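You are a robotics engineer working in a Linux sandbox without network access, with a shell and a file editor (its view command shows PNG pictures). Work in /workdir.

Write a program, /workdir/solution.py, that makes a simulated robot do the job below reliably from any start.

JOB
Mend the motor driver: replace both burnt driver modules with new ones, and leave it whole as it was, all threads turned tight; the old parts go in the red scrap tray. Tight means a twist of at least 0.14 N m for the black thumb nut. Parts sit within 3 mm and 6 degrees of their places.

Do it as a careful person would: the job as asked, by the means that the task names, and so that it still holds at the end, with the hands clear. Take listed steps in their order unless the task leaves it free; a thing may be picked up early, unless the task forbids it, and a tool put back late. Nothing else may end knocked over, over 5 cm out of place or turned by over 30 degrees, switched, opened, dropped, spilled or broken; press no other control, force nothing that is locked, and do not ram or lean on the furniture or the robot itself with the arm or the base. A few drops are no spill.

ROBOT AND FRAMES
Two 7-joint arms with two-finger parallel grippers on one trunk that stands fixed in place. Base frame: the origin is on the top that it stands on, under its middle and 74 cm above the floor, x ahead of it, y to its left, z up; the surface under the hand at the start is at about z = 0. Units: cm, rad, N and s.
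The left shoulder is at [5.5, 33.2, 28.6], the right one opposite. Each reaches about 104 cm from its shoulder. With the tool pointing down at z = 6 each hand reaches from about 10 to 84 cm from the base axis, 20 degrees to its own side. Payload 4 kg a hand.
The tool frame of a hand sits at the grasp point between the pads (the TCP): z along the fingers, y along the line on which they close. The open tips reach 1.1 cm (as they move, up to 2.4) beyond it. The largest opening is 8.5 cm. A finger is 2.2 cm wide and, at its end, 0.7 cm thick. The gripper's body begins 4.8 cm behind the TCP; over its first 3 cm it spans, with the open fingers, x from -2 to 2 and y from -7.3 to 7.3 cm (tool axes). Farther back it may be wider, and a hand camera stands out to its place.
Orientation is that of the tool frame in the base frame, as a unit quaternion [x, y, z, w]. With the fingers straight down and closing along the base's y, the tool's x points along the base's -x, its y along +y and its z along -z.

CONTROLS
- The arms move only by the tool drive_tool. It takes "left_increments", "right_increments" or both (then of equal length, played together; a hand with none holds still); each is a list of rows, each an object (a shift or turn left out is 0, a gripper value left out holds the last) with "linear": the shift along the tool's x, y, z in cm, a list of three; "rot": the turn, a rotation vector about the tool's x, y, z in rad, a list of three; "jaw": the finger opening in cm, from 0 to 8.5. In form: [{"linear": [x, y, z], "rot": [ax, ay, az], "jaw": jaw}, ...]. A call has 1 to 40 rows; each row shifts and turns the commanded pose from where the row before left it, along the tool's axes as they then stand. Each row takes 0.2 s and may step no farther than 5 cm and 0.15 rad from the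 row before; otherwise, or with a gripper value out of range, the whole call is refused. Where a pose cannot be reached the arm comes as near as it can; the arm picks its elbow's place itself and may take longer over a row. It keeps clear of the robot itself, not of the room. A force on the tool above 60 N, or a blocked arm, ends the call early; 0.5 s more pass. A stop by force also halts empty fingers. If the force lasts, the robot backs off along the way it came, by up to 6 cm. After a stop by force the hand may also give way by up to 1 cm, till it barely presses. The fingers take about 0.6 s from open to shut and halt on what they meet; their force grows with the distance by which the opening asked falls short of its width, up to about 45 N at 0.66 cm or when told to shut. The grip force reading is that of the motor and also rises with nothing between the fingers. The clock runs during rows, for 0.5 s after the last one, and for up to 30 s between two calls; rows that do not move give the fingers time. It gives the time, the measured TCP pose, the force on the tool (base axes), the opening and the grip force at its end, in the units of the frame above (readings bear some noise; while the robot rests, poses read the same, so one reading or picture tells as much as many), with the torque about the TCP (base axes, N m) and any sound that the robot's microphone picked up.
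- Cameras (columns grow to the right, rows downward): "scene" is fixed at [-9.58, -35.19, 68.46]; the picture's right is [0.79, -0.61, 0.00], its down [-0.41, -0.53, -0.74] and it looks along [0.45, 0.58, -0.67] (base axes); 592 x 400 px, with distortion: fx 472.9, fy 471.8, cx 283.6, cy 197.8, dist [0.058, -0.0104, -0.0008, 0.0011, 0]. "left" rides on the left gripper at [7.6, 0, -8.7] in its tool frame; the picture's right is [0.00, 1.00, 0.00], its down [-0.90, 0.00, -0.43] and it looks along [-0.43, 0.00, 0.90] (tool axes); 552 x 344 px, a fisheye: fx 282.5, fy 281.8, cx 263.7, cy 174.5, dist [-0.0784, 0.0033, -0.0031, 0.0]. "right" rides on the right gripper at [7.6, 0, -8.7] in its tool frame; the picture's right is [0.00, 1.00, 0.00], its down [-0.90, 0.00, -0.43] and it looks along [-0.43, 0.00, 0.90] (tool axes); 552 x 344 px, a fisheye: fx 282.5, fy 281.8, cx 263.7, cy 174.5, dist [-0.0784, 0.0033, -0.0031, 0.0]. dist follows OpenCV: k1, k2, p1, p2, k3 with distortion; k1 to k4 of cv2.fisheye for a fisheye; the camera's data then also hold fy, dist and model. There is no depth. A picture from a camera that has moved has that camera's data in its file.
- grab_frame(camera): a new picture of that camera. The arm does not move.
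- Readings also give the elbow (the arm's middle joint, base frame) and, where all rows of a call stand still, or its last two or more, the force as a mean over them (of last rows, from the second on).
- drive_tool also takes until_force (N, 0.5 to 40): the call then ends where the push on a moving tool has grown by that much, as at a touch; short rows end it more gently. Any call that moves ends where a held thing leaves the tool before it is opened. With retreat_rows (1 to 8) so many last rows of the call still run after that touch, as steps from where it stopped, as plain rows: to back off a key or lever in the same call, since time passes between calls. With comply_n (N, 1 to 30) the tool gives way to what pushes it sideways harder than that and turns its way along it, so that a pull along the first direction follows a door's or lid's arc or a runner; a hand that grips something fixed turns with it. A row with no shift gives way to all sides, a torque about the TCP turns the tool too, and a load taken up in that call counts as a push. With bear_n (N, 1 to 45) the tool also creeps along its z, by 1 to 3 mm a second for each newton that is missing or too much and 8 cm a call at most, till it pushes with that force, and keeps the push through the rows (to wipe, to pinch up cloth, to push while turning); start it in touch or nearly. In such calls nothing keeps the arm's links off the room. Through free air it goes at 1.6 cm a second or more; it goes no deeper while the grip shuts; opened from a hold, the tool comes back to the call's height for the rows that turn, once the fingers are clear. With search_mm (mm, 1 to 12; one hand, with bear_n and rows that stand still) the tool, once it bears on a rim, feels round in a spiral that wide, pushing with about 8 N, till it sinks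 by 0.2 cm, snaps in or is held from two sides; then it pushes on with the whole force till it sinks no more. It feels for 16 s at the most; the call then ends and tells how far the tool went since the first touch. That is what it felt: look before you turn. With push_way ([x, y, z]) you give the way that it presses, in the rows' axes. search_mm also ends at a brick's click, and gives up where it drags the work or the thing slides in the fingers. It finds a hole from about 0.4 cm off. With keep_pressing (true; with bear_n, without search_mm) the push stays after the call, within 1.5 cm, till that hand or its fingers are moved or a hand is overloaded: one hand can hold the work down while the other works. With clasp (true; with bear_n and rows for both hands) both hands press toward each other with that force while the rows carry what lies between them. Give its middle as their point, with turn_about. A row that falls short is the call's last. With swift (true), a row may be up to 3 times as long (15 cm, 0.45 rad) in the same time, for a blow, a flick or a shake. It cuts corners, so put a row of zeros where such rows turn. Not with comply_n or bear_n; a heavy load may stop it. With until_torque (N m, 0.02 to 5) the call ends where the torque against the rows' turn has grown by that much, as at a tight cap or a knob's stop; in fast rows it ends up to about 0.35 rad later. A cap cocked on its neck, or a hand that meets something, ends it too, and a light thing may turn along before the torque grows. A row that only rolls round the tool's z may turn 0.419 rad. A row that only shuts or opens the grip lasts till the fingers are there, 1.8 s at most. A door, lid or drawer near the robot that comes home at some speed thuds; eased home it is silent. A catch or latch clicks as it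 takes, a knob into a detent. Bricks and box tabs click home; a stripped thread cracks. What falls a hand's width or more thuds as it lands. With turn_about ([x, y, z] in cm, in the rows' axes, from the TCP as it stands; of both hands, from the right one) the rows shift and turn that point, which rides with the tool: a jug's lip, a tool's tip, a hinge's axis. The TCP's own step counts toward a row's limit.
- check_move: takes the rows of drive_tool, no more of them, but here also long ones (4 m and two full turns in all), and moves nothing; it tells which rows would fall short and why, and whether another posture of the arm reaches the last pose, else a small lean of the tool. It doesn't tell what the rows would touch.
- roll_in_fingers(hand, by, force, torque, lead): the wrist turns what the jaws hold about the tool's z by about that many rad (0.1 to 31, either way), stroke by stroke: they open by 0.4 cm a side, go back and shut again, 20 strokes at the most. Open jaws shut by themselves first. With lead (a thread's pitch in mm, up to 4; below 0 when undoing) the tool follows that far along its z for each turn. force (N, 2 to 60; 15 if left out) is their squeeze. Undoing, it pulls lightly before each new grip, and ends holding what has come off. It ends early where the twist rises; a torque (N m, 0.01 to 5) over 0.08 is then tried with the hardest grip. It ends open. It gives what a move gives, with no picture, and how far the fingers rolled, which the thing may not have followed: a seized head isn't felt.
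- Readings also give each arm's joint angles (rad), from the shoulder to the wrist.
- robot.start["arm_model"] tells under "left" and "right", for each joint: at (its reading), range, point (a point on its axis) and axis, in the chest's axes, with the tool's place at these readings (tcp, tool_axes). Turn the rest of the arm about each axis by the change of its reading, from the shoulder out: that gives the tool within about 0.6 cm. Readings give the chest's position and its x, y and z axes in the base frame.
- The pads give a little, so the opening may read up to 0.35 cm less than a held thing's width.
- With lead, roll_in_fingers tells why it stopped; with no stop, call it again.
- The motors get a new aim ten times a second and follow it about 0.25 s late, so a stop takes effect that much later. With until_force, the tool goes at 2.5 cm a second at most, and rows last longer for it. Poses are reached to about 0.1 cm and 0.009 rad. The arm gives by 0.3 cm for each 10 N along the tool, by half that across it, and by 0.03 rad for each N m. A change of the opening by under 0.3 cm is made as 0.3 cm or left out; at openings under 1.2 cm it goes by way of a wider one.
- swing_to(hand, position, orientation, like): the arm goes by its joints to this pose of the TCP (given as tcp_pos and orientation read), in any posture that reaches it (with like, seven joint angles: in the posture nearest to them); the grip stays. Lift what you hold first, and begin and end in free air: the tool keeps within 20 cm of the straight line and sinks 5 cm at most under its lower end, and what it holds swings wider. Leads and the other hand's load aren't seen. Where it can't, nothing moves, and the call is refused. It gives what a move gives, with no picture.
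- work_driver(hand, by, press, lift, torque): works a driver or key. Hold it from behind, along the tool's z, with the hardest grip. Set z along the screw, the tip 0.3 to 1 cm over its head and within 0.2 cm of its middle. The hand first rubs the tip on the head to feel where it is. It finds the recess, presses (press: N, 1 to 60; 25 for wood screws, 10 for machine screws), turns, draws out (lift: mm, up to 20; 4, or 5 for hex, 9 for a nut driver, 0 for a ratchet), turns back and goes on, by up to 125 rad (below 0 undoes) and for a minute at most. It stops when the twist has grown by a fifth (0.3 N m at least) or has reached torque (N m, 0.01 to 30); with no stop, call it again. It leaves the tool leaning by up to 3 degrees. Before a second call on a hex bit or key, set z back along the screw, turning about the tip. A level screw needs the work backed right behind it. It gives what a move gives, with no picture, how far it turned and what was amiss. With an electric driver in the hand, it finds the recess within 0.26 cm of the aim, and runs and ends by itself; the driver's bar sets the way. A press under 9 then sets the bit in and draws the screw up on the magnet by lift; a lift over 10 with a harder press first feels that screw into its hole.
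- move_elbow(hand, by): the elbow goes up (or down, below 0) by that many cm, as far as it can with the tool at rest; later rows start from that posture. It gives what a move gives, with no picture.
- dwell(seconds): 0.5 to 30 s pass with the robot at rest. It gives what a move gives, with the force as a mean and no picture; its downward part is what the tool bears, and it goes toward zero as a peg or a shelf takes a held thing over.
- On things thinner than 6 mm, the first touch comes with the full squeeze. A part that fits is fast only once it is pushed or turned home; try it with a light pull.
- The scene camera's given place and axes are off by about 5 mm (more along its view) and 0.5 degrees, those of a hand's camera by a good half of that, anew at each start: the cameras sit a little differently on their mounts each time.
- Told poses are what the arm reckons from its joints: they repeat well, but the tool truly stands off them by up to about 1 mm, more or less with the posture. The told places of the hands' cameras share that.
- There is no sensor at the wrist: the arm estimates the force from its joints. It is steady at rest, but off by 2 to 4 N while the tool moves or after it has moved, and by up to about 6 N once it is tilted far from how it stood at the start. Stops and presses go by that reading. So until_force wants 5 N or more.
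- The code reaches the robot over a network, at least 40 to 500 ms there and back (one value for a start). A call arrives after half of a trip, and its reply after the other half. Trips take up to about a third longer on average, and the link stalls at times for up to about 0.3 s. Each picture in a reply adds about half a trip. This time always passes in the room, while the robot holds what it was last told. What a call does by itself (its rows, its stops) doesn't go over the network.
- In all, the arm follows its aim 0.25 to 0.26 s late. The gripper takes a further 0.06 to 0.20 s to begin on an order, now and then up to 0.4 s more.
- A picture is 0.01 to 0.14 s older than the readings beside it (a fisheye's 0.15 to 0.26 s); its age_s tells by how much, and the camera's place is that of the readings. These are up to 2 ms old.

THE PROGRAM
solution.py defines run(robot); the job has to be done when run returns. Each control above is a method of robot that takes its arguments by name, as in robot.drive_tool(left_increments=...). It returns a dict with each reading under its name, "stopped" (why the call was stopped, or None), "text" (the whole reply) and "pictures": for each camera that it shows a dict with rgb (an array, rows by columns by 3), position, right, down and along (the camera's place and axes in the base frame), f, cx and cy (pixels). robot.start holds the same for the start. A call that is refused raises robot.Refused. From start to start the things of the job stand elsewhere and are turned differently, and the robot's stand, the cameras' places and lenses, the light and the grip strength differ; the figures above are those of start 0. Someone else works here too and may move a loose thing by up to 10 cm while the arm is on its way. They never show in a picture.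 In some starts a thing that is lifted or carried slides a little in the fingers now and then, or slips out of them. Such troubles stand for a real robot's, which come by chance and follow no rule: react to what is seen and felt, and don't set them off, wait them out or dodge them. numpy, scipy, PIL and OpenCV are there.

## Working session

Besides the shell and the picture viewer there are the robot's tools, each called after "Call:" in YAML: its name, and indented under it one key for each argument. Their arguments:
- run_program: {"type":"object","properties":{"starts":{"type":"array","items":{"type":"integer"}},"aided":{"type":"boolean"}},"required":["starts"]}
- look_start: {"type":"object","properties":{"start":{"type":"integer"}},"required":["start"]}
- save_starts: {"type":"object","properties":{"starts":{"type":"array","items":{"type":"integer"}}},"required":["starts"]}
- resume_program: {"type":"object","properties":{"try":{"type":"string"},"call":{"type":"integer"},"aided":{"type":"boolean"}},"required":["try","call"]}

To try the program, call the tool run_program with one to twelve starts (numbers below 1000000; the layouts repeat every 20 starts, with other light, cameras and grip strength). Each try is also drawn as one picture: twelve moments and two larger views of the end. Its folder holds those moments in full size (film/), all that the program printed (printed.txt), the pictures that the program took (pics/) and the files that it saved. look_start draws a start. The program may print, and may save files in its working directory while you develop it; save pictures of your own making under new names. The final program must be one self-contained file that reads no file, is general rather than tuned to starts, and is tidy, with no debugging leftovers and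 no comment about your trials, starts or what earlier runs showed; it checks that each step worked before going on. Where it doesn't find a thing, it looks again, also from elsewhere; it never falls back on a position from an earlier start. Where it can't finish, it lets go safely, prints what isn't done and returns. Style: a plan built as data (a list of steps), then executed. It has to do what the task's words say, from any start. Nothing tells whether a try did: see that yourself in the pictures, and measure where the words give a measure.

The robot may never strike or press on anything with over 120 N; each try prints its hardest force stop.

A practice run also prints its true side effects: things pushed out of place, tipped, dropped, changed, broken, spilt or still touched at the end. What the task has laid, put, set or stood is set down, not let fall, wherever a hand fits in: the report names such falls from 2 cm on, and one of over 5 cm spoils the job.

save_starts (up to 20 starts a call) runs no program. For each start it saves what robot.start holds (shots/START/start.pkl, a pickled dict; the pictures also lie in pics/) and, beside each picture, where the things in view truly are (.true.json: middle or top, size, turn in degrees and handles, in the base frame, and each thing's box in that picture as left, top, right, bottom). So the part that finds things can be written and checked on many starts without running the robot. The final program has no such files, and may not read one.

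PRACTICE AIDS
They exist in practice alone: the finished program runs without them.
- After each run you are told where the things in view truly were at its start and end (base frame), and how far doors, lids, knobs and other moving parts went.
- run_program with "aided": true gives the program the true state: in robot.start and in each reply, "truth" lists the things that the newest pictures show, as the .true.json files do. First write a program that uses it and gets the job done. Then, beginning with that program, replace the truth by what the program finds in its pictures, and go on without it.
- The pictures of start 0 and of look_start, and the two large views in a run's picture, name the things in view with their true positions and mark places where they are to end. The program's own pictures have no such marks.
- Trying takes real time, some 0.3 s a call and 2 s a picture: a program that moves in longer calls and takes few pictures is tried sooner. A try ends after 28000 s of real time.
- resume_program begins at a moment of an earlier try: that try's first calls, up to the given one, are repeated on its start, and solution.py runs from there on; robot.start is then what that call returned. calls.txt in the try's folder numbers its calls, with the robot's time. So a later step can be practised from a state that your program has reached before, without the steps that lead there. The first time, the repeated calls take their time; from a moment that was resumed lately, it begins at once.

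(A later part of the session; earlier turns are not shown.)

View /workdir/tmp/v.png

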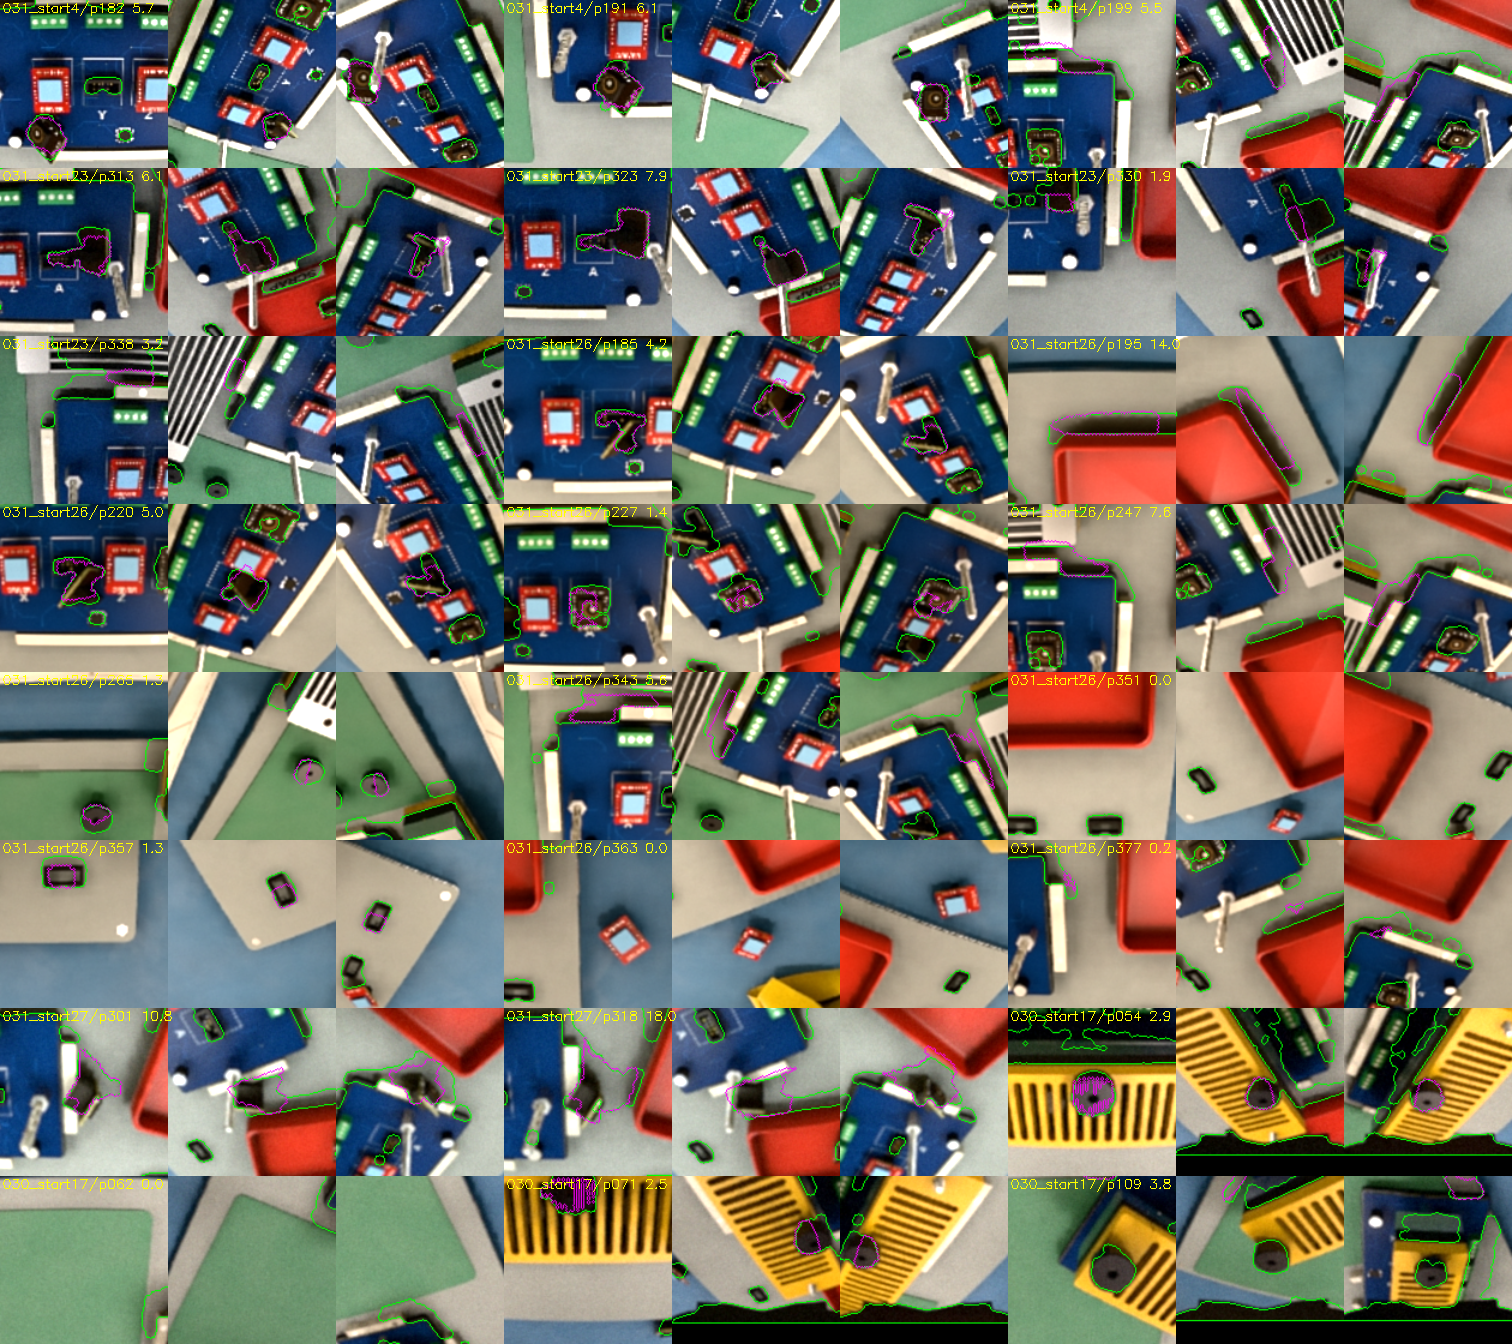

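```bash
cd /workdir && ls && wc -l src/*.py tmp/src_v031/*.py && diff -r tmp/src_v031 src | head -400
```

```text
build.py
dev
pics
runs
shots
solution.py
src
start0
tmp
   100 src/a_head.py
    66 src/b_view.py
   159 src/c_edges.py
   181 src/d_solids.py
   205 src/f_arm.py
   764 src/g_job.py
    99 tmp/src_v031/a_head.py
    66 tmp/src_v031/b_view.py
   159 tmp/src_v031/c_edges.py
   189 tmp/src_v031/d_solids.py
   205 tmp/src_v031/f_arm.py
   733 tmp/src_v031/g_job.py
  2926 total
diff -r tmp/src_v031/a_head.py src/a_head.py
10a11
> from scipy import ndimage
diff -r tmp/src_v031/b_view.py src/b_view.py
6c6
<     """A picture and where it was taken; `mount` corrects the told place of the camera."""
---
>     """A picture and where it was taken; `mount` corrects the camera's told place, `grey` is how it shows the board."""
8,9c8,9
<     def __init__(self, picture, mount=np.zeros(6)):
<         self.picture = picture
---
>     def __init__(self, picture, mount=np.zeros(6), grey=None):
>         self.picture, self.grey = picture, grey
diff -r tmp/src_v031/d_solids.py src/d_solids.py
42c42
<         self.seen = looks(view.rgb)[self.low[1]:high[1], self.low[0]:high[0]]
---
>         self.seen = looks(view)[self.low[1]:high[1], self.low[0]:high[0]]
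93c93
< def module_looks(rgb):
---
> def module_looks(view):
95c95
<     r, g, b = cv2.split(rgb)
---
>     r, g, b = cv2.split(view.rgb)
99c99
<     return np.dstack([red, red, pale, 1 - ramp(rgb.max(axis=2), 80, 120)])
---
>     return np.dstack([red, red, pale, 1 - ramp(view.rgb.max(axis=2), 80, 120)])
102,121c102,110
< def grey_ground(rgb):
<     """The large stretches of plain light grey."""
<     level = rgb.mean(axis=2)
<     grey = (np.ptp(rgb, axis=2) < 0.2 * level) & (level > 70)
<     _, labels, stats, _ = cv2.connectedComponentsWithStats(np.uint8(grey))
<     return grey & (stats[labels, cv2.CC_STAT_AREA] > 2000)
< 
< 
< def black_looks(rgb):
<     """A black part may shine, but it lacks the colour of the ground around it; on grey ground it is darker."""
<     ground = cv2.medianBlur(rgb.astype(np.uint8), 101) + np.float32(1)
<     hue = ground - ground.mean(axis=2, keepdims=True)
<     rgb, colour = cv2.GaussianBlur(rgb, (0, 0), 0.8), (hue ** 2).sum(axis=2) + 1
<     brightness, coloured = rgb.sum(axis=2) / ground.sum(axis=2), ramp(np.sqrt(colour) / ground.sum(axis=2), 0.05, 0.07)
<     hueless = (1 - ramp((rgb * hue).sum(axis=2) / colour, 0.3, 0.6)) * (1 - ramp(brightness, 1.3, 1.5)) * ~grey_ground(rgb)
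<     dark, dim = 1 - ramp(brightness, 0.15, 0.35), 1 - ramp(brightness, 0.6, 0.85)
<     possibly = (coloured * hueless + (1 - coloured) * dim) * (1 - module_looks(rgb)[..., 0])
<     possibly = cv2.morphologyEx(np.float32(possibly), cv2.MORPH_OPEN, disc(9))
<     dark = np.maximum(dark, coloured)
<     return np.dstack([np.minimum(possibly, dark), possibly, np.maximum(ramp(brightness, 0.08, 0.22), coloured), dark])
---
> def black_looks(view):
>     """The same for a black part. It has no colour, and only its lit faces are as light as a shadow on the grey board."""
>     r, g, b = cv2.split(np.float32(cv2.GaussianBlur(view.rgb, (0, 0), 0.8) / view.grey))
>     level, cold = (r + g + b) / 3, np.maximum(g, b)
>     plain = (1 - ramp((cold - r) / (cold + 0.1), 0.18, 0.3)) * (1 - ramp(r - b, 0.25, 0.4))
>     dark = 1 - ramp(level, 0.15, 0.35)
>     possibly = plain * (1 - ramp(level, 0.6, 0.85)) * cv2.dilate(plain * dark, disc(41))
>     possibly = cv2.morphologyEx(cv2.morphologyEx(possibly, cv2.MORPH_CLOSE, disc(3)), cv2.MORPH_OPEN, disc(9))
>     return np.dstack([np.minimum(possibly, dark), possibly, ramp(level, 0.08, 0.22), dark])
140a130,132
>     def colour(self, view):
>         return self.looks(view)[..., 1]
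> 
143c135
<         mask = cv2.morphologyEx(np.uint8(self.looks(view.rgb)[..., :2].mean(axis=2) > 0.45), cv2.MORPH_OPEN, disc(3))
---
>         mask = cv2.morphologyEx(np.uint8(self.colour(view) > 0.45), cv2.MORPH_OPEN, disc(3))
diff -r tmp/src_v031/f_arm.py src/f_arm.py
97c97
<         self.mount = np.zeros(6)
---
>         self.mount, self.grey = np.zeros(6), None
123c123
<         return View(self.robot.grab_frame(camera=self.hand)['pictures'][self.hand], self.mount)
---
>         return View(self.robot.grab_frame(camera=self.hand)['pictures'][self.hand], self.mount, self.grey)
diff -r tmp/src_v031/g_job.py src/g_job.py
12a13,16
> # What stands on the chassis, as (x, y, top, half x, half y): terminals, sockets, capacitors, studs and their feet.
> FITTINGS = [(3.95, 0, 2.85, 0.45, 5.8), *((0, y, 2.9, 0.5, 1.05) for y in SOCKETS)]
> FITTINGS += [(x, end * y, top, half, half) for end in (-1, 1)
>              for x, y, top, half in ((-3.55, 7.05, 3.1, 0.5), (0, STUD_Y, STUD_TOP, 0.2), (0, STUD_Y, 3.6, 0.5))]
16a21
> CELL = 0.2
82a88,89
>         blocks += [(self.site @ Pose(fitting[:3]), fitting[3:]) for fitting in FITTINGS]
>         blocks += [(self.site @ Pose([0, y, PAD_TOP]), (1.4, 1.05)) for y in self.filled()]
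85a93,100
>     def filled(self):
>         return [y for y in SOCKETS if y in self.sound or y not in self.pulled]
> 
>     def ground(self, points, margin=0):
>         """The height of what stands under each point, or within a margin of it."""
>         return np.max([top.place[2] * (np.abs(top.inverse()(points)[..., :2]) < np.add(half, margin)).all(axis=-1)
>                        for top, half in self.blocks()], axis=0)
> 
110c125
<         fixtures = [self.site([0, y, 0]) for y in SOCKETS if y in self.sound or y not in self.pulled] * int(z < 5)
---
>         fixtures = [self.site([0, y, 0]) for y in self.filled()] * int(z < 5)
139a155,168
>     def carve(self, kind, views, near):
>         """The space that a part fills near a place, however it lies: the cells that have its colour in all views."""
>         steps = np.arange(-18, 19) * CELL
>         cells = np.stack(np.meshgrid(near[0] + steps, near[1] + steps, np.arange(0, 10, CELL)), axis=-1)
>         solid = (cells[..., 2] < self.ground(cells[:, :, :1]) + 2.7) & (cells[..., 2] > self.ground(cells[:, :, :1], 0.15) + 0.1)
>         points, shown, hidden = cells[solid][:, None], [], []
>         for view in views:
>             rays = points + (view.camera.place - points) * np.linspace(0.02, 0.4, 20)[:, None]
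>             shown.append(view.sample(kind.colour(view), view.project(points))[:, 0] > 0.45)
>             hidden.append((self.ground(rays) > rays[..., 2]).any(axis=1))
>         solid[solid] = np.logical_or(shown, hidden).all(axis=0) & (np.greater(shown, hidden).sum(axis=0) > 1)
>         labels, count = ndimage.label(solid)
>         return max((cells[labels == label] for label in range(1, count + 1)), key=len, default=cells[solid])
> 
299a329,330
>         bare = self.board([[(x, y, BOARD_TOP) for x in (-10.5, -9, -7.5) for y in range(-10, 9, 2)]])
>         self.left.grey = np.median([view.sample(view.rgb, view.project(bare)) for view in views], axis=(0, 1, 2))
559c590
<             for pose, length, width, _ in view.patches(module_looks(view.rgb)[..., 0] > 0.5, 2.9):
---
>             for pose, length, width, _ in view.patches(module_looks(view)[..., 0] > 0.5, 2.9):
```

```bash
cd /workdir && cat build.py dev/tail.py tmp/lib.py
```

```text
"""build.py final | build.py dev [last] [run step]"""
import os, sys, glob, base64, pickle, re
src = ''.join(open(f).read() for f in sorted(glob.glob('/workdir/src/*.py')))
if sys.argv[1] == 'final':
    src = ''.join(l for l in src.splitlines(True) if not l.rstrip().endswith('#dev'))
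else:
    last = sys.argv[2] if len(sys.argv) > 2 else 'None'
    state = None
    if len(sys.argv) > 3:
        raw = open(f'/workdir/runs/{sys.argv[3]}/state{sys.argv[4]}.pkl', 'rb').read(); state = base64.b64encode(raw)
        print('resume', sys.argv[3], 'call', pickle.loads(raw)['calls'])
    src += open('/workdir/dev/tail.py').read() + f'\nLAST = {last}\nSTATE = {state!r}\nDROPS = {os.environ.get("DROPS")}\nSEED = {os.environ.get("SEED", 0)}\n'
compile(src, 'solution.py', 'exec')
open('/workdir/solution.py', 'w').write(src)


# ---- development wrapper
import pickle, base64, traceback
np.set_printoptions(suppress=True, precision=3, linewidth=220)
_print = print
def print(*a):
    with open('log.txt', 'a') as f: _print(*a, file=f)
    if str(a[0]).startswith('Trouble'): _print(*a)

class Spy:
    def __init__(s, robot, n):
        s.r, s.start, s.Refused, s.n, s.step = robot, robot.start, robot.Refused, n, ''
        s.pending = s.inside = False
        s.rng = np.random.default_rng(int(abs(robot.start['left_tcp_pos'][0] * 100 + robot.start['right_tcp_pos'][1] * 1e4)) + SEED)
        s.drops = set(s.rng.choice(DROPS[0], DROPS[1], replace=False)) if DROPS else ()
    def __getattr__(s, name):
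        def call(**kw):
            h = kw.get('hand') or kw.get('camera') or ('left' if 'left_increments' in kw else 'right')
            arm = getattr(s.job, h)
            if s.pending and arm.holds and name in ('swing_to', 'drive_tool') and len(kw) in (1, 4) and not s.inside:
                rows = kw.get(h + '_increments') or []
                way = np.linalg.norm(np.array(kw['position']) - arm.tool.place) if name == 'swing_to' else sum(np.linalg.norm(r.get('linear', 0)) for r in rows)
                if way > 1.5 and s.rng.random() < 0.15 + way / 30:
                    s.pending, s.inside = False, True
                    if name == 'swing_to':
                        keep = arm.holds; arm.shift((np.array(kw['position']) - arm.tool.place) * s.rng.random())
                    else:
                        s.drive_tool(**{h + '_increments': rows[:1 + s.rng.integers(len(rows))]})
                    s.drive_tool(**{h + '_increments': [{'jaw': arm.holds + 0.7}]})
                    res = s.drive_tool(**{h + '_increments': [{'jaw': max(0, arm.holds - 1)}]})
                    print('DROP', s.step, res[h + '_tcp_pos'], res.get('heard')); s.inside = False
                    return res
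            s.n += 1
            res = getattr(s.r, name)(**kw)
            if name == 'grab_frame':
                pic = dict(res['pictures'][h]); arm = getattr(s.job, h)
                pic.update(tcp=arm.tool.place, R=arm.tool.axes, truth=res.get('truth'), width=arm.width, mount=arm.mount, grey=arm.grey, step=s.step)
                if s.job.site is not None: pic['site'] = (s.job.site.place, s.job.site.axes)
                pickle.dump(pic, open(f'p{s.n:03d}.pkl', 'wb')); print(f'   {s.n} picture {h}')
                return res
            rows = kw.get(h + '_increments')
            what = f"{len(rows)} rows {rows[0] if len(rows) == 1 and 'jaw' in rows[0] else ''}" if rows else ''
            opt = {k: v for k, v in kw.items() if not k.endswith('increments') and k not in ('hand', 'position', 'orientation', 'like', 'push_way')}
            print(f"   {s.n} {h[0]} {name[:5]} {what} {opt or ''} -> {res[h + '_tcp_pos']} F {res[h + '_ft_force']} w {res[h + '_grip_width']} q7 {res[h + '_joint angles'][6]:.2f} el {np.round(res[h + '_elbow'])} t {res['t']} {res.get('heard') or ''} {res.get('fingers rolled') or ''} {(res['stopped'] or '')[:200]}")
            return res
        return call

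def run(robot):
    first, calls = 0, 0
    if STATE:
        saved = pickle.loads(base64.b64decode(STATE)); first, calls = saved['next'], saved['calls']
        robot.start.setdefault('arm_model', saved['arm_model'])
    spy = Spy(robot, calls); job = Job(spy); spy.job = job
    pack = lambda v: ('pose', v.place, v.axes) if isinstance(v, Pose) else {k: pack(x) for k, x in v.items()} if isinstance(v, dict) else v
    unpack = lambda v: Pose(*v[1:]) if isinstance(v, tuple) and len(v) == 3 and isinstance(v[0], str) else {k: unpack(x) for k, x in v.items()} if isinstance(v, dict) else v
    if STATE:
        vars(job).update(unpack(saved['job'])); job.left.mount = saved['mount']; job.left.grey = saved.get('grey')
    for number, (name, action, *arguments) in list(enumerate(PLAN))[first:LAST]:
        print(f'== {number} {name} (after call {spy.n})'); spy.step = name; spy.pending = number in spy.drops
        try:
            if not perform(job, name, action, *arguments):
                print('FAILED', number, name); _print('FAILED', number, name); return
        except Exception as e:
            print('FAILED', traceback.format_exc()); _print('FAILED', number, name, repr(e))
            return
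        pickle.dump(dict(next=number + 1, calls=spy.n, arm_model=robot.start['arm_model'], mount=job.left.mount, grey=job.left.grey,
                         job=pack({k: v for k, v in vars(job).items() if k not in ('robot', 'left', 'right')})), open(f'state{number + 1}.pkl', 'wb'))
    print('ALL DONE'); _print('ALL DONE')
import pickle,json,sys,glob,os
exec(''.join(open(f).read() for f in sorted(glob.glob('/workdir/src/[a-g]_*.py'))))
np.set_printoptions(suppress=True,precision=3,linewidth=200)
def L(f): return pickle.load(open(f,'rb'))
def T(p,n): return [t for t in p['truth'] if n in t['name'] and 'centre' in t]
WHITE=L('/workdir/tmp/white.pkl')
def V(p,run=None): return View(p,p['mount'],p.get('grey') if p.get('grey') is not None else WHITE.get(run))
```

```bash
cd /workdir && mkdir -p tmp/src_proto && cp src/*.py tmp/src_proto/ && cp tmp/src_v031/*.py src/ && cat src/a_head.py src/b_view.py src/c_edges.py
```

```text
"""Mend the motor driver: open it, swap the burnt modules, close it and tighten its nuts.

Lengths are in cm, forces in N. A pose is a pair (place, axes) in the base frame.
"""
import time
from collections import namedtuple
from itertools import product

import cv2
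import numpy as np
from scipy.optimize import least_squares
from scipy.spatial.transform import Rotation

X, Y, Z = np.eye(3)


class Trouble(Exception):
    """A step did not work."""


# ---------------------------------------------------------------- geometry

def unit(v):
    return np.asarray(v, float) / (np.linalg.norm(v) + 1e-12)


def turn(vector):
    return Rotation.from_rotvec(vector).as_matrix()


def about(axis, degrees):
    return turn(unit(axis) * np.radians(degrees))


def down(yaw):
    """Tool axes with the fingers down; the hand camera stands out opposite to `yaw`."""
    return about(Z, yaw) @ np.diag([-1.0, 1.0, -1.0])


def heading(v):
    return np.degrees(np.arctan2(v[1], v[0]))


def wrap(degrees, period=360):
    return (degrees + period / 2) % period - period / 2


def angle(a, b):
    return np.degrees(np.arctan2(np.linalg.norm(np.cross(a, b)), np.dot(a, b)))


def flat(v):
    return np.array([v[0], v[1], 0.0])


def apart(a, b):
    """Distance of two places, seen from above."""
    return np.hypot(a[0] - b[0], a[1] - b[1])


def swing_twist(start, end):
    """Split the turn between two tool frames into a tilt of z and a roll about it."""
    tilt = unit(np.cross(start[:, 2], end[:, 2])) * np.radians(angle(start[:, 2], end[:, 2]))
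    rest = (turn(tilt) @ start).T @ end
    return tilt, np.arctan2(rest[1, 0], rest[0, 0])


class Pose:
    """A frame: its origin and its axes (as columns)."""

    def __init__(self, place, axes=np.eye(3)):
        self.place, self.axes = np.array(place, float), axes

    def __call__(self, points):
        return np.asarray(points, float) @ self.axes.T + self.place

    def __matmul__(self, other):
        return Pose(self(other.place), self.axes @ other.axes)

    def inverse(self):
        return Pose(-self.place @ self.axes, self.axes.T)

    def nudged(self, step):
        """Shifted by step[:3] and turned by step[3:] about its own origin, in base axes."""
        return Pose(self.place + step[:3], turn(step[3:]) @ self.axes)

    def raised(self, by):
        return Pose(self.place + Z * by, self.axes)

    def at(self, z):
        return self.raised(z - self.place[2])

    @property
    def yaw(self):
        return heading(self.axes[:, 0])

    @property
    def tilt(self):
        return angle(self.axes[:, 2], Z)


# ---------------------------------------------------------------- pictures

class View:
    """A picture and where it was taken; `mount` corrects the told place of the camera."""

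    def __init__(self, picture, mount=np.zeros(6)):
        self.picture = picture
        self.rgb = picture['rgb'].astype(np.float32)
        self.focal = np.array([picture['f'], picture.get('fy', picture['f'])])
        self.middle = np.array([picture['cx'], picture['cy']])
        self.told = Pose(picture['position'], np.array([picture[k] for k in ('right', 'down', 'along')]).T)
        self.remount(mount)

    def remount(self, mount):
        self.camera = self.told @ Pose(mount[:3], turn(mount[3:]))

    def bend(self, off_axis):
        """Distance from the picture's middle, in focal lengths, of a ray at this angle."""
        k = self.picture['dist']
        if len(k) == 4:
            return off_axis * np.polyval([*k[::-1], 1], off_axis ** 2)
        r = np.tan(np.minimum(off_axis, 1.0))
        return r * np.polyval([k[1], k[0], 1], r ** 2)

    def project(self, points):
        local = self.camera.inverse()(points)
        r = np.linalg.norm(local[..., :2], axis=-1, keepdims=True) + 1e-9
        return self.middle + self.focal * local[..., :2] / r * self.bend(np.arctan2(r, local[..., 2:]))

    def hide(self, corners):
        """Black out the convex solid with these corners."""
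        points = corners[:, None, None] + (corners[:, None] - corners[:, None, None]) * np.linspace(0, 1, 7)[:, None]
        cv2.fillConvexPoly(self.rgb, cv2.convexHull(np.int32(self.project(points).reshape(-1, 2))), (0, 0, 0))

    def sample(self, image, pixels):
        pixels = pixels.astype(np.float32)
        return cv2.remap(image, pixels[..., 0], pixels[..., 1], cv2.INTER_LINEAR)

    def plan(self, image, z, cell):
        """The image as a map of the level z, and the place of that map's first cell."""
        ahead = 0 if len(self.picture['dist']) == 4 else 45
        corner = self.camera.place[:2] + unit(self.camera.axes[:2, 2]) * ahead - 45
        xs, ys = np.meshgrid(*(np.arange(c, c + 90, cell) for c in corner))
        return self.sample(image, self.project(np.dstack([xs, ys, np.full_like(xs, z)]))), corner

    def patches(self, mask, z, gap=0.2, cell=0.1):
        """The mask's patches as they would lie at height z: (pose, length, width, area) of each."""
        plan, corner = self.plan(mask.astype(np.uint8), z, cell)
        plan = cv2.morphologyEx(plan, cv2.MORPH_CLOSE, disc(gap / cell))
        found = []
        for outline in cv2.findContours(plan, cv2.RETR_EXTERNAL, cv2.CHAIN_APPROX_SIMPLE)[0]:
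            middle, (a, b), degrees = cv2.minAreaRect(outline)
            pose = Pose([*(corner + np.array(middle) * cell), z], about(Z, wrap(degrees + 90 * (a > b), 180)))
            found.append((pose, max(a, b) * cell, min(a, b) * cell, cv2.contourArea(outline) * cell ** 2))
        return found


def disc(width):
    size = int(width) // 2 * 2 + 1
    return cv2.getStructuringElement(cv2.MORPH_ELLIPSE, (size, size))


def ramp(value, low, high):
    return np.clip((value - low) / (high - low), 0, 1)


# ---------------------------------------------------------------- plates, by their edges

# The ways in which a fit may move a thing: rows of (shift, turn) in base axes.
ANY_WAY = np.eye(6)
SLIDE, SLIDE_AND_RISE = ANY_WAY[[0, 1, 5]], ANY_WAY[[0, 1, 2, 5]]


class Edges:
    """For marks on a thing (point, normal): where the image falls most steeply along each normal."""

    def __init__(self, view, image, pose, marks, reach):
        points, normals = (np.array(a, float) for a in zip(*marks))
        offsets = np.arange(-reach, reach + 0.01, 0.02)
        pixels = view.project(pose(points[:, None] + normals[:, None] * offsets[:, None]))
        fall = -np.gradient(cv2.GaussianBlur(view.sample(image, pixels), (0, 0), 2.5, sigmaY=0.01), axis=1)
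        best, steepest = fall.argmax(axis=1), fall.max(axis=1)
        inside = ((pixels > 2) & (pixels < np.array(image.shape[::-1]) - 3)).all(axis=(1, 2))
        clear = inside & (best > 0) & (best < len(offsets) - 1) & (steepest > max(0.6, 0.2 * np.median(steepest)))
        tangent = view.project(pose(points + 0.05 * np.cross(Z, normals))) - view.project(pose(points))
        across = tangent[:, ::-1] * [1, -1]
        across *= 2 * reach / (across * (pixels[:, -1] - pixels[:, 0])).sum(axis=1, keepdims=True)
        self.view, self.points, self.across = view, points[clear], across[clear]
        self.pixels = pixels[np.arange(len(best)), best][clear]
        self.in_sight = max(inside.sum(), len(marks) * 0.7)

    def gaps(self, pose):
        return ((self.view.project(pose(self.points)) - self.pixels) * self.across).sum(axis=1)

    def share(self, pose):
        return (np.abs(self.gaps(pose)) < 0.08).sum() / self.in_sight


def fit_edges(view, image, pose, marks, reaches, free):
    """Move a pose till its marks lie on edges of the image; also gives the share that do."""
    for reach in reaches:
        edges = Edges(view, image, pose, marks, reach)
        step = least_squares(lambda v: np.r_[edges.gaps(pose.nudged(v @ free)), 0.03 * v],
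                             np.zeros(len(free)), loss='cauchy', f_scale=reach / 5, max_nfev=15).x
        pose = pose.nudged(step @ free)
    return pose, edges.share(pose)


def spokes(count):
    return [about(Z, 360 * k / count) @ X for k in range(count)]


class Plate:
    """A plate that sits on the two studs. Its origin is the middle of its top, its y runs along it."""
    HALF_X, HALF_Y = 2.2, 8.6
    name, thickness, top, piled = '', 0, 0, 0   # `top` on the studs, `piled` when set aside

    def rim(self, view, pose):
        """Marks on those sides of the top under which no wall shows."""
        eye = pose.inverse()(view.camera.place)
        marks = [([s * self.HALF_X, y, 0], s * X) for s in (-1, 1) for y in np.linspace(-8, 8, 33)]
        marks += [([x, s * self.HALF_Y, 0], s * Y) for s in (-1, 1) for x in np.linspace(-1.9, 1.9, 20)]
        return [(point, normal) for point, normal in marks if (eye - point) @ normal < 0.3]

    def image(self, view):
        return view.rgb.mean(axis=2)

    def fit(self, view, guess, free, doubt=0.0):
        """Fit the plate, beginning at several places within `doubt` of the guess: its patterns repeat."""
        image, marks = self.image(view), self.marks(view, guess)
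        shifts = np.arange(-doubt, doubt + 0.1, 0.25)
        starts = [guess.nudged(np.array([x, y, z, 0, 0, 0])) for x in shifts for y in shifts
                  for z in (shifts[::3] if free[:, 2].any() else [0])]
        starts.sort(key=lambda start: -Edges(view, image, start, marks, 0.25).share(start))
        return max((fit_edges(view, image, start, marks, (0.34, 0.34, 0.25, 0.16), free) for start in starts[:8]),
                   key=lambda fit: fit[1])

    def spot(self, view, z, cell=0.25):
        """Where on the level z the view looks most like this plate, and how much."""
        plan, corner = view.plan(self.feature(view), z, cell)
        grid = np.dstack(np.meshgrid(*[np.arange(-40, 41) * cell] * 2))
        best = (Pose([0, 0, z]), -np.inf)
        for yaw in range(-90, 90, 3):
            pattern = self.pattern(*np.abs(grid @ about(Z, yaw)[:2, :2]).transpose(2, 0, 1)).astype(np.float32)
            pattern = np.where(pattern > 0, pattern / pattern[pattern > 0].sum(), -pattern / pattern[pattern < 0].sum())
            _, score, _, cells = cv2.minMaxLoc(cv2.matchTemplate(plan, pattern, cv2.TM_CCORR))
            if score > best[1]:
                best = (Pose([*(corner + (np.array(cells) + 40) * cell), z], about(Z, yaw)), score)
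        return best


class Guard(Plate):
    name, thickness, top, piled = 'fan guard', 0.9, 7.5, 1.9
    SLOTS = np.arange(-9, 10) * 0.72

    def image(self, view):
        return 2 * view.rgb[..., 0] - view.rgb[..., 2]

    def marks(self, view, pose):
        return (self.rim(view, pose) + [([s * 1.75, y, 0], -s * X) for y in self.SLOTS for s in (-1, 1)]
                + [([x, y + s * 0.19, 0], -s * Y) for y in self.SLOTS for s in (-1, 1) for x in (-1.1, 0, 1.1)])

    def feature(self, view):
        r, g, b = cv2.split(view.rgb)
        yellow = (r > 70) & (b < 0.55 * g) & (g > 0.55 * r) & (g < 0.95 * r)
        return cv2.morphologyEx(yellow.astype(np.float32), cv2.MORPH_CLOSE, disc(9))

    def pattern(self, x, y):
        return 2 * ((x < 2.3) & (y < 8.7)) - 1 * ((x < 3.8) & (y < 9.7))


class Fan(Plate):
    name, thickness, top, piled = 'fan block', 1.2, 6.6, 3.1

    def marks(self, view, pose):
        return [(y * Y + 0.68 * spoke, spoke) for y in (-4.575, 0, 4.575) for spoke in spokes(20)]

    def feature(self, view):
        return ramp(view.rgb.min(axis=2), 40, 110)

    def pattern(self, x, y):
        from_hub = np.hypot(x, np.minimum(y, np.abs(y - 4.575)))
        return 1 * (from_hub < 0.55) - 1 * ((from_hub > 1) & (x < 2) & (y < 7))


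class Sink(Plate):
    name, thickness, top, piled = 'heat sink', 1.8, 5.4, 4.9
    FINS = np.arange(-4, 5) * 0.5275

    def marks(self, view, pose):
        return ([([x + s * 0.1, y, 0], s * X) for x in self.FINS for s in (-1, 1) for y in (-6, -3, 3, 6)]
                + [([x + 0.26, s * 6.98, 0], -s * Y) for x in self.FINS[:-1] for s in (-1, 1)] * 3 + self.rim(view, pose)[::2])

    def feature(self, view):
        grey = view.rgb.min(axis=2)
        return ramp(cv2.blur(np.abs(grey - cv2.GaussianBlur(grey, (0, 0), 3)), (5, 5)), 4, 16)

    def pattern(self, x, y):
        return 2 * ((x < 2.3) & (y < 7.1)) - 1 * ((x < 3.8) & (y < 8.6))


GUARD, FAN, SINK = Guard(), Fan(), Sink()


def fit_mount(views, poses):
    """The camera's true seat on the hand: the one with which all views agree on the guard's pose."""
    start = Pose([*poses[0].place[:2], GUARD.top], about(Z, poses[0].yaw))
    numbers = np.zeros(9)

    def guard(numbers):
        for view in views:
            view.remount(numbers[:6])
        return start.nudged(numbers[6:] @ SLIDE)

    def gaps(numbers):
        pose = guard(numbers)
        return np.concatenate([seen.gaps(pose) for seen in edges])

    for softness in (0.3, 0.05, 0.03):
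        edges = [Edges(view, GUARD.image(view), pose, GUARD.marks(view, pose), 0.2) for view, pose in zip(views, poses)]
        numbers = least_squares(gaps, numbers, loss='soft_l1', f_scale=softness, x_scale='jac').x
        poses = [guard(numbers)] * len(views)
    return numbers[:6], poses[0], min(seen.share(poses[0]) for seen in edges)
```

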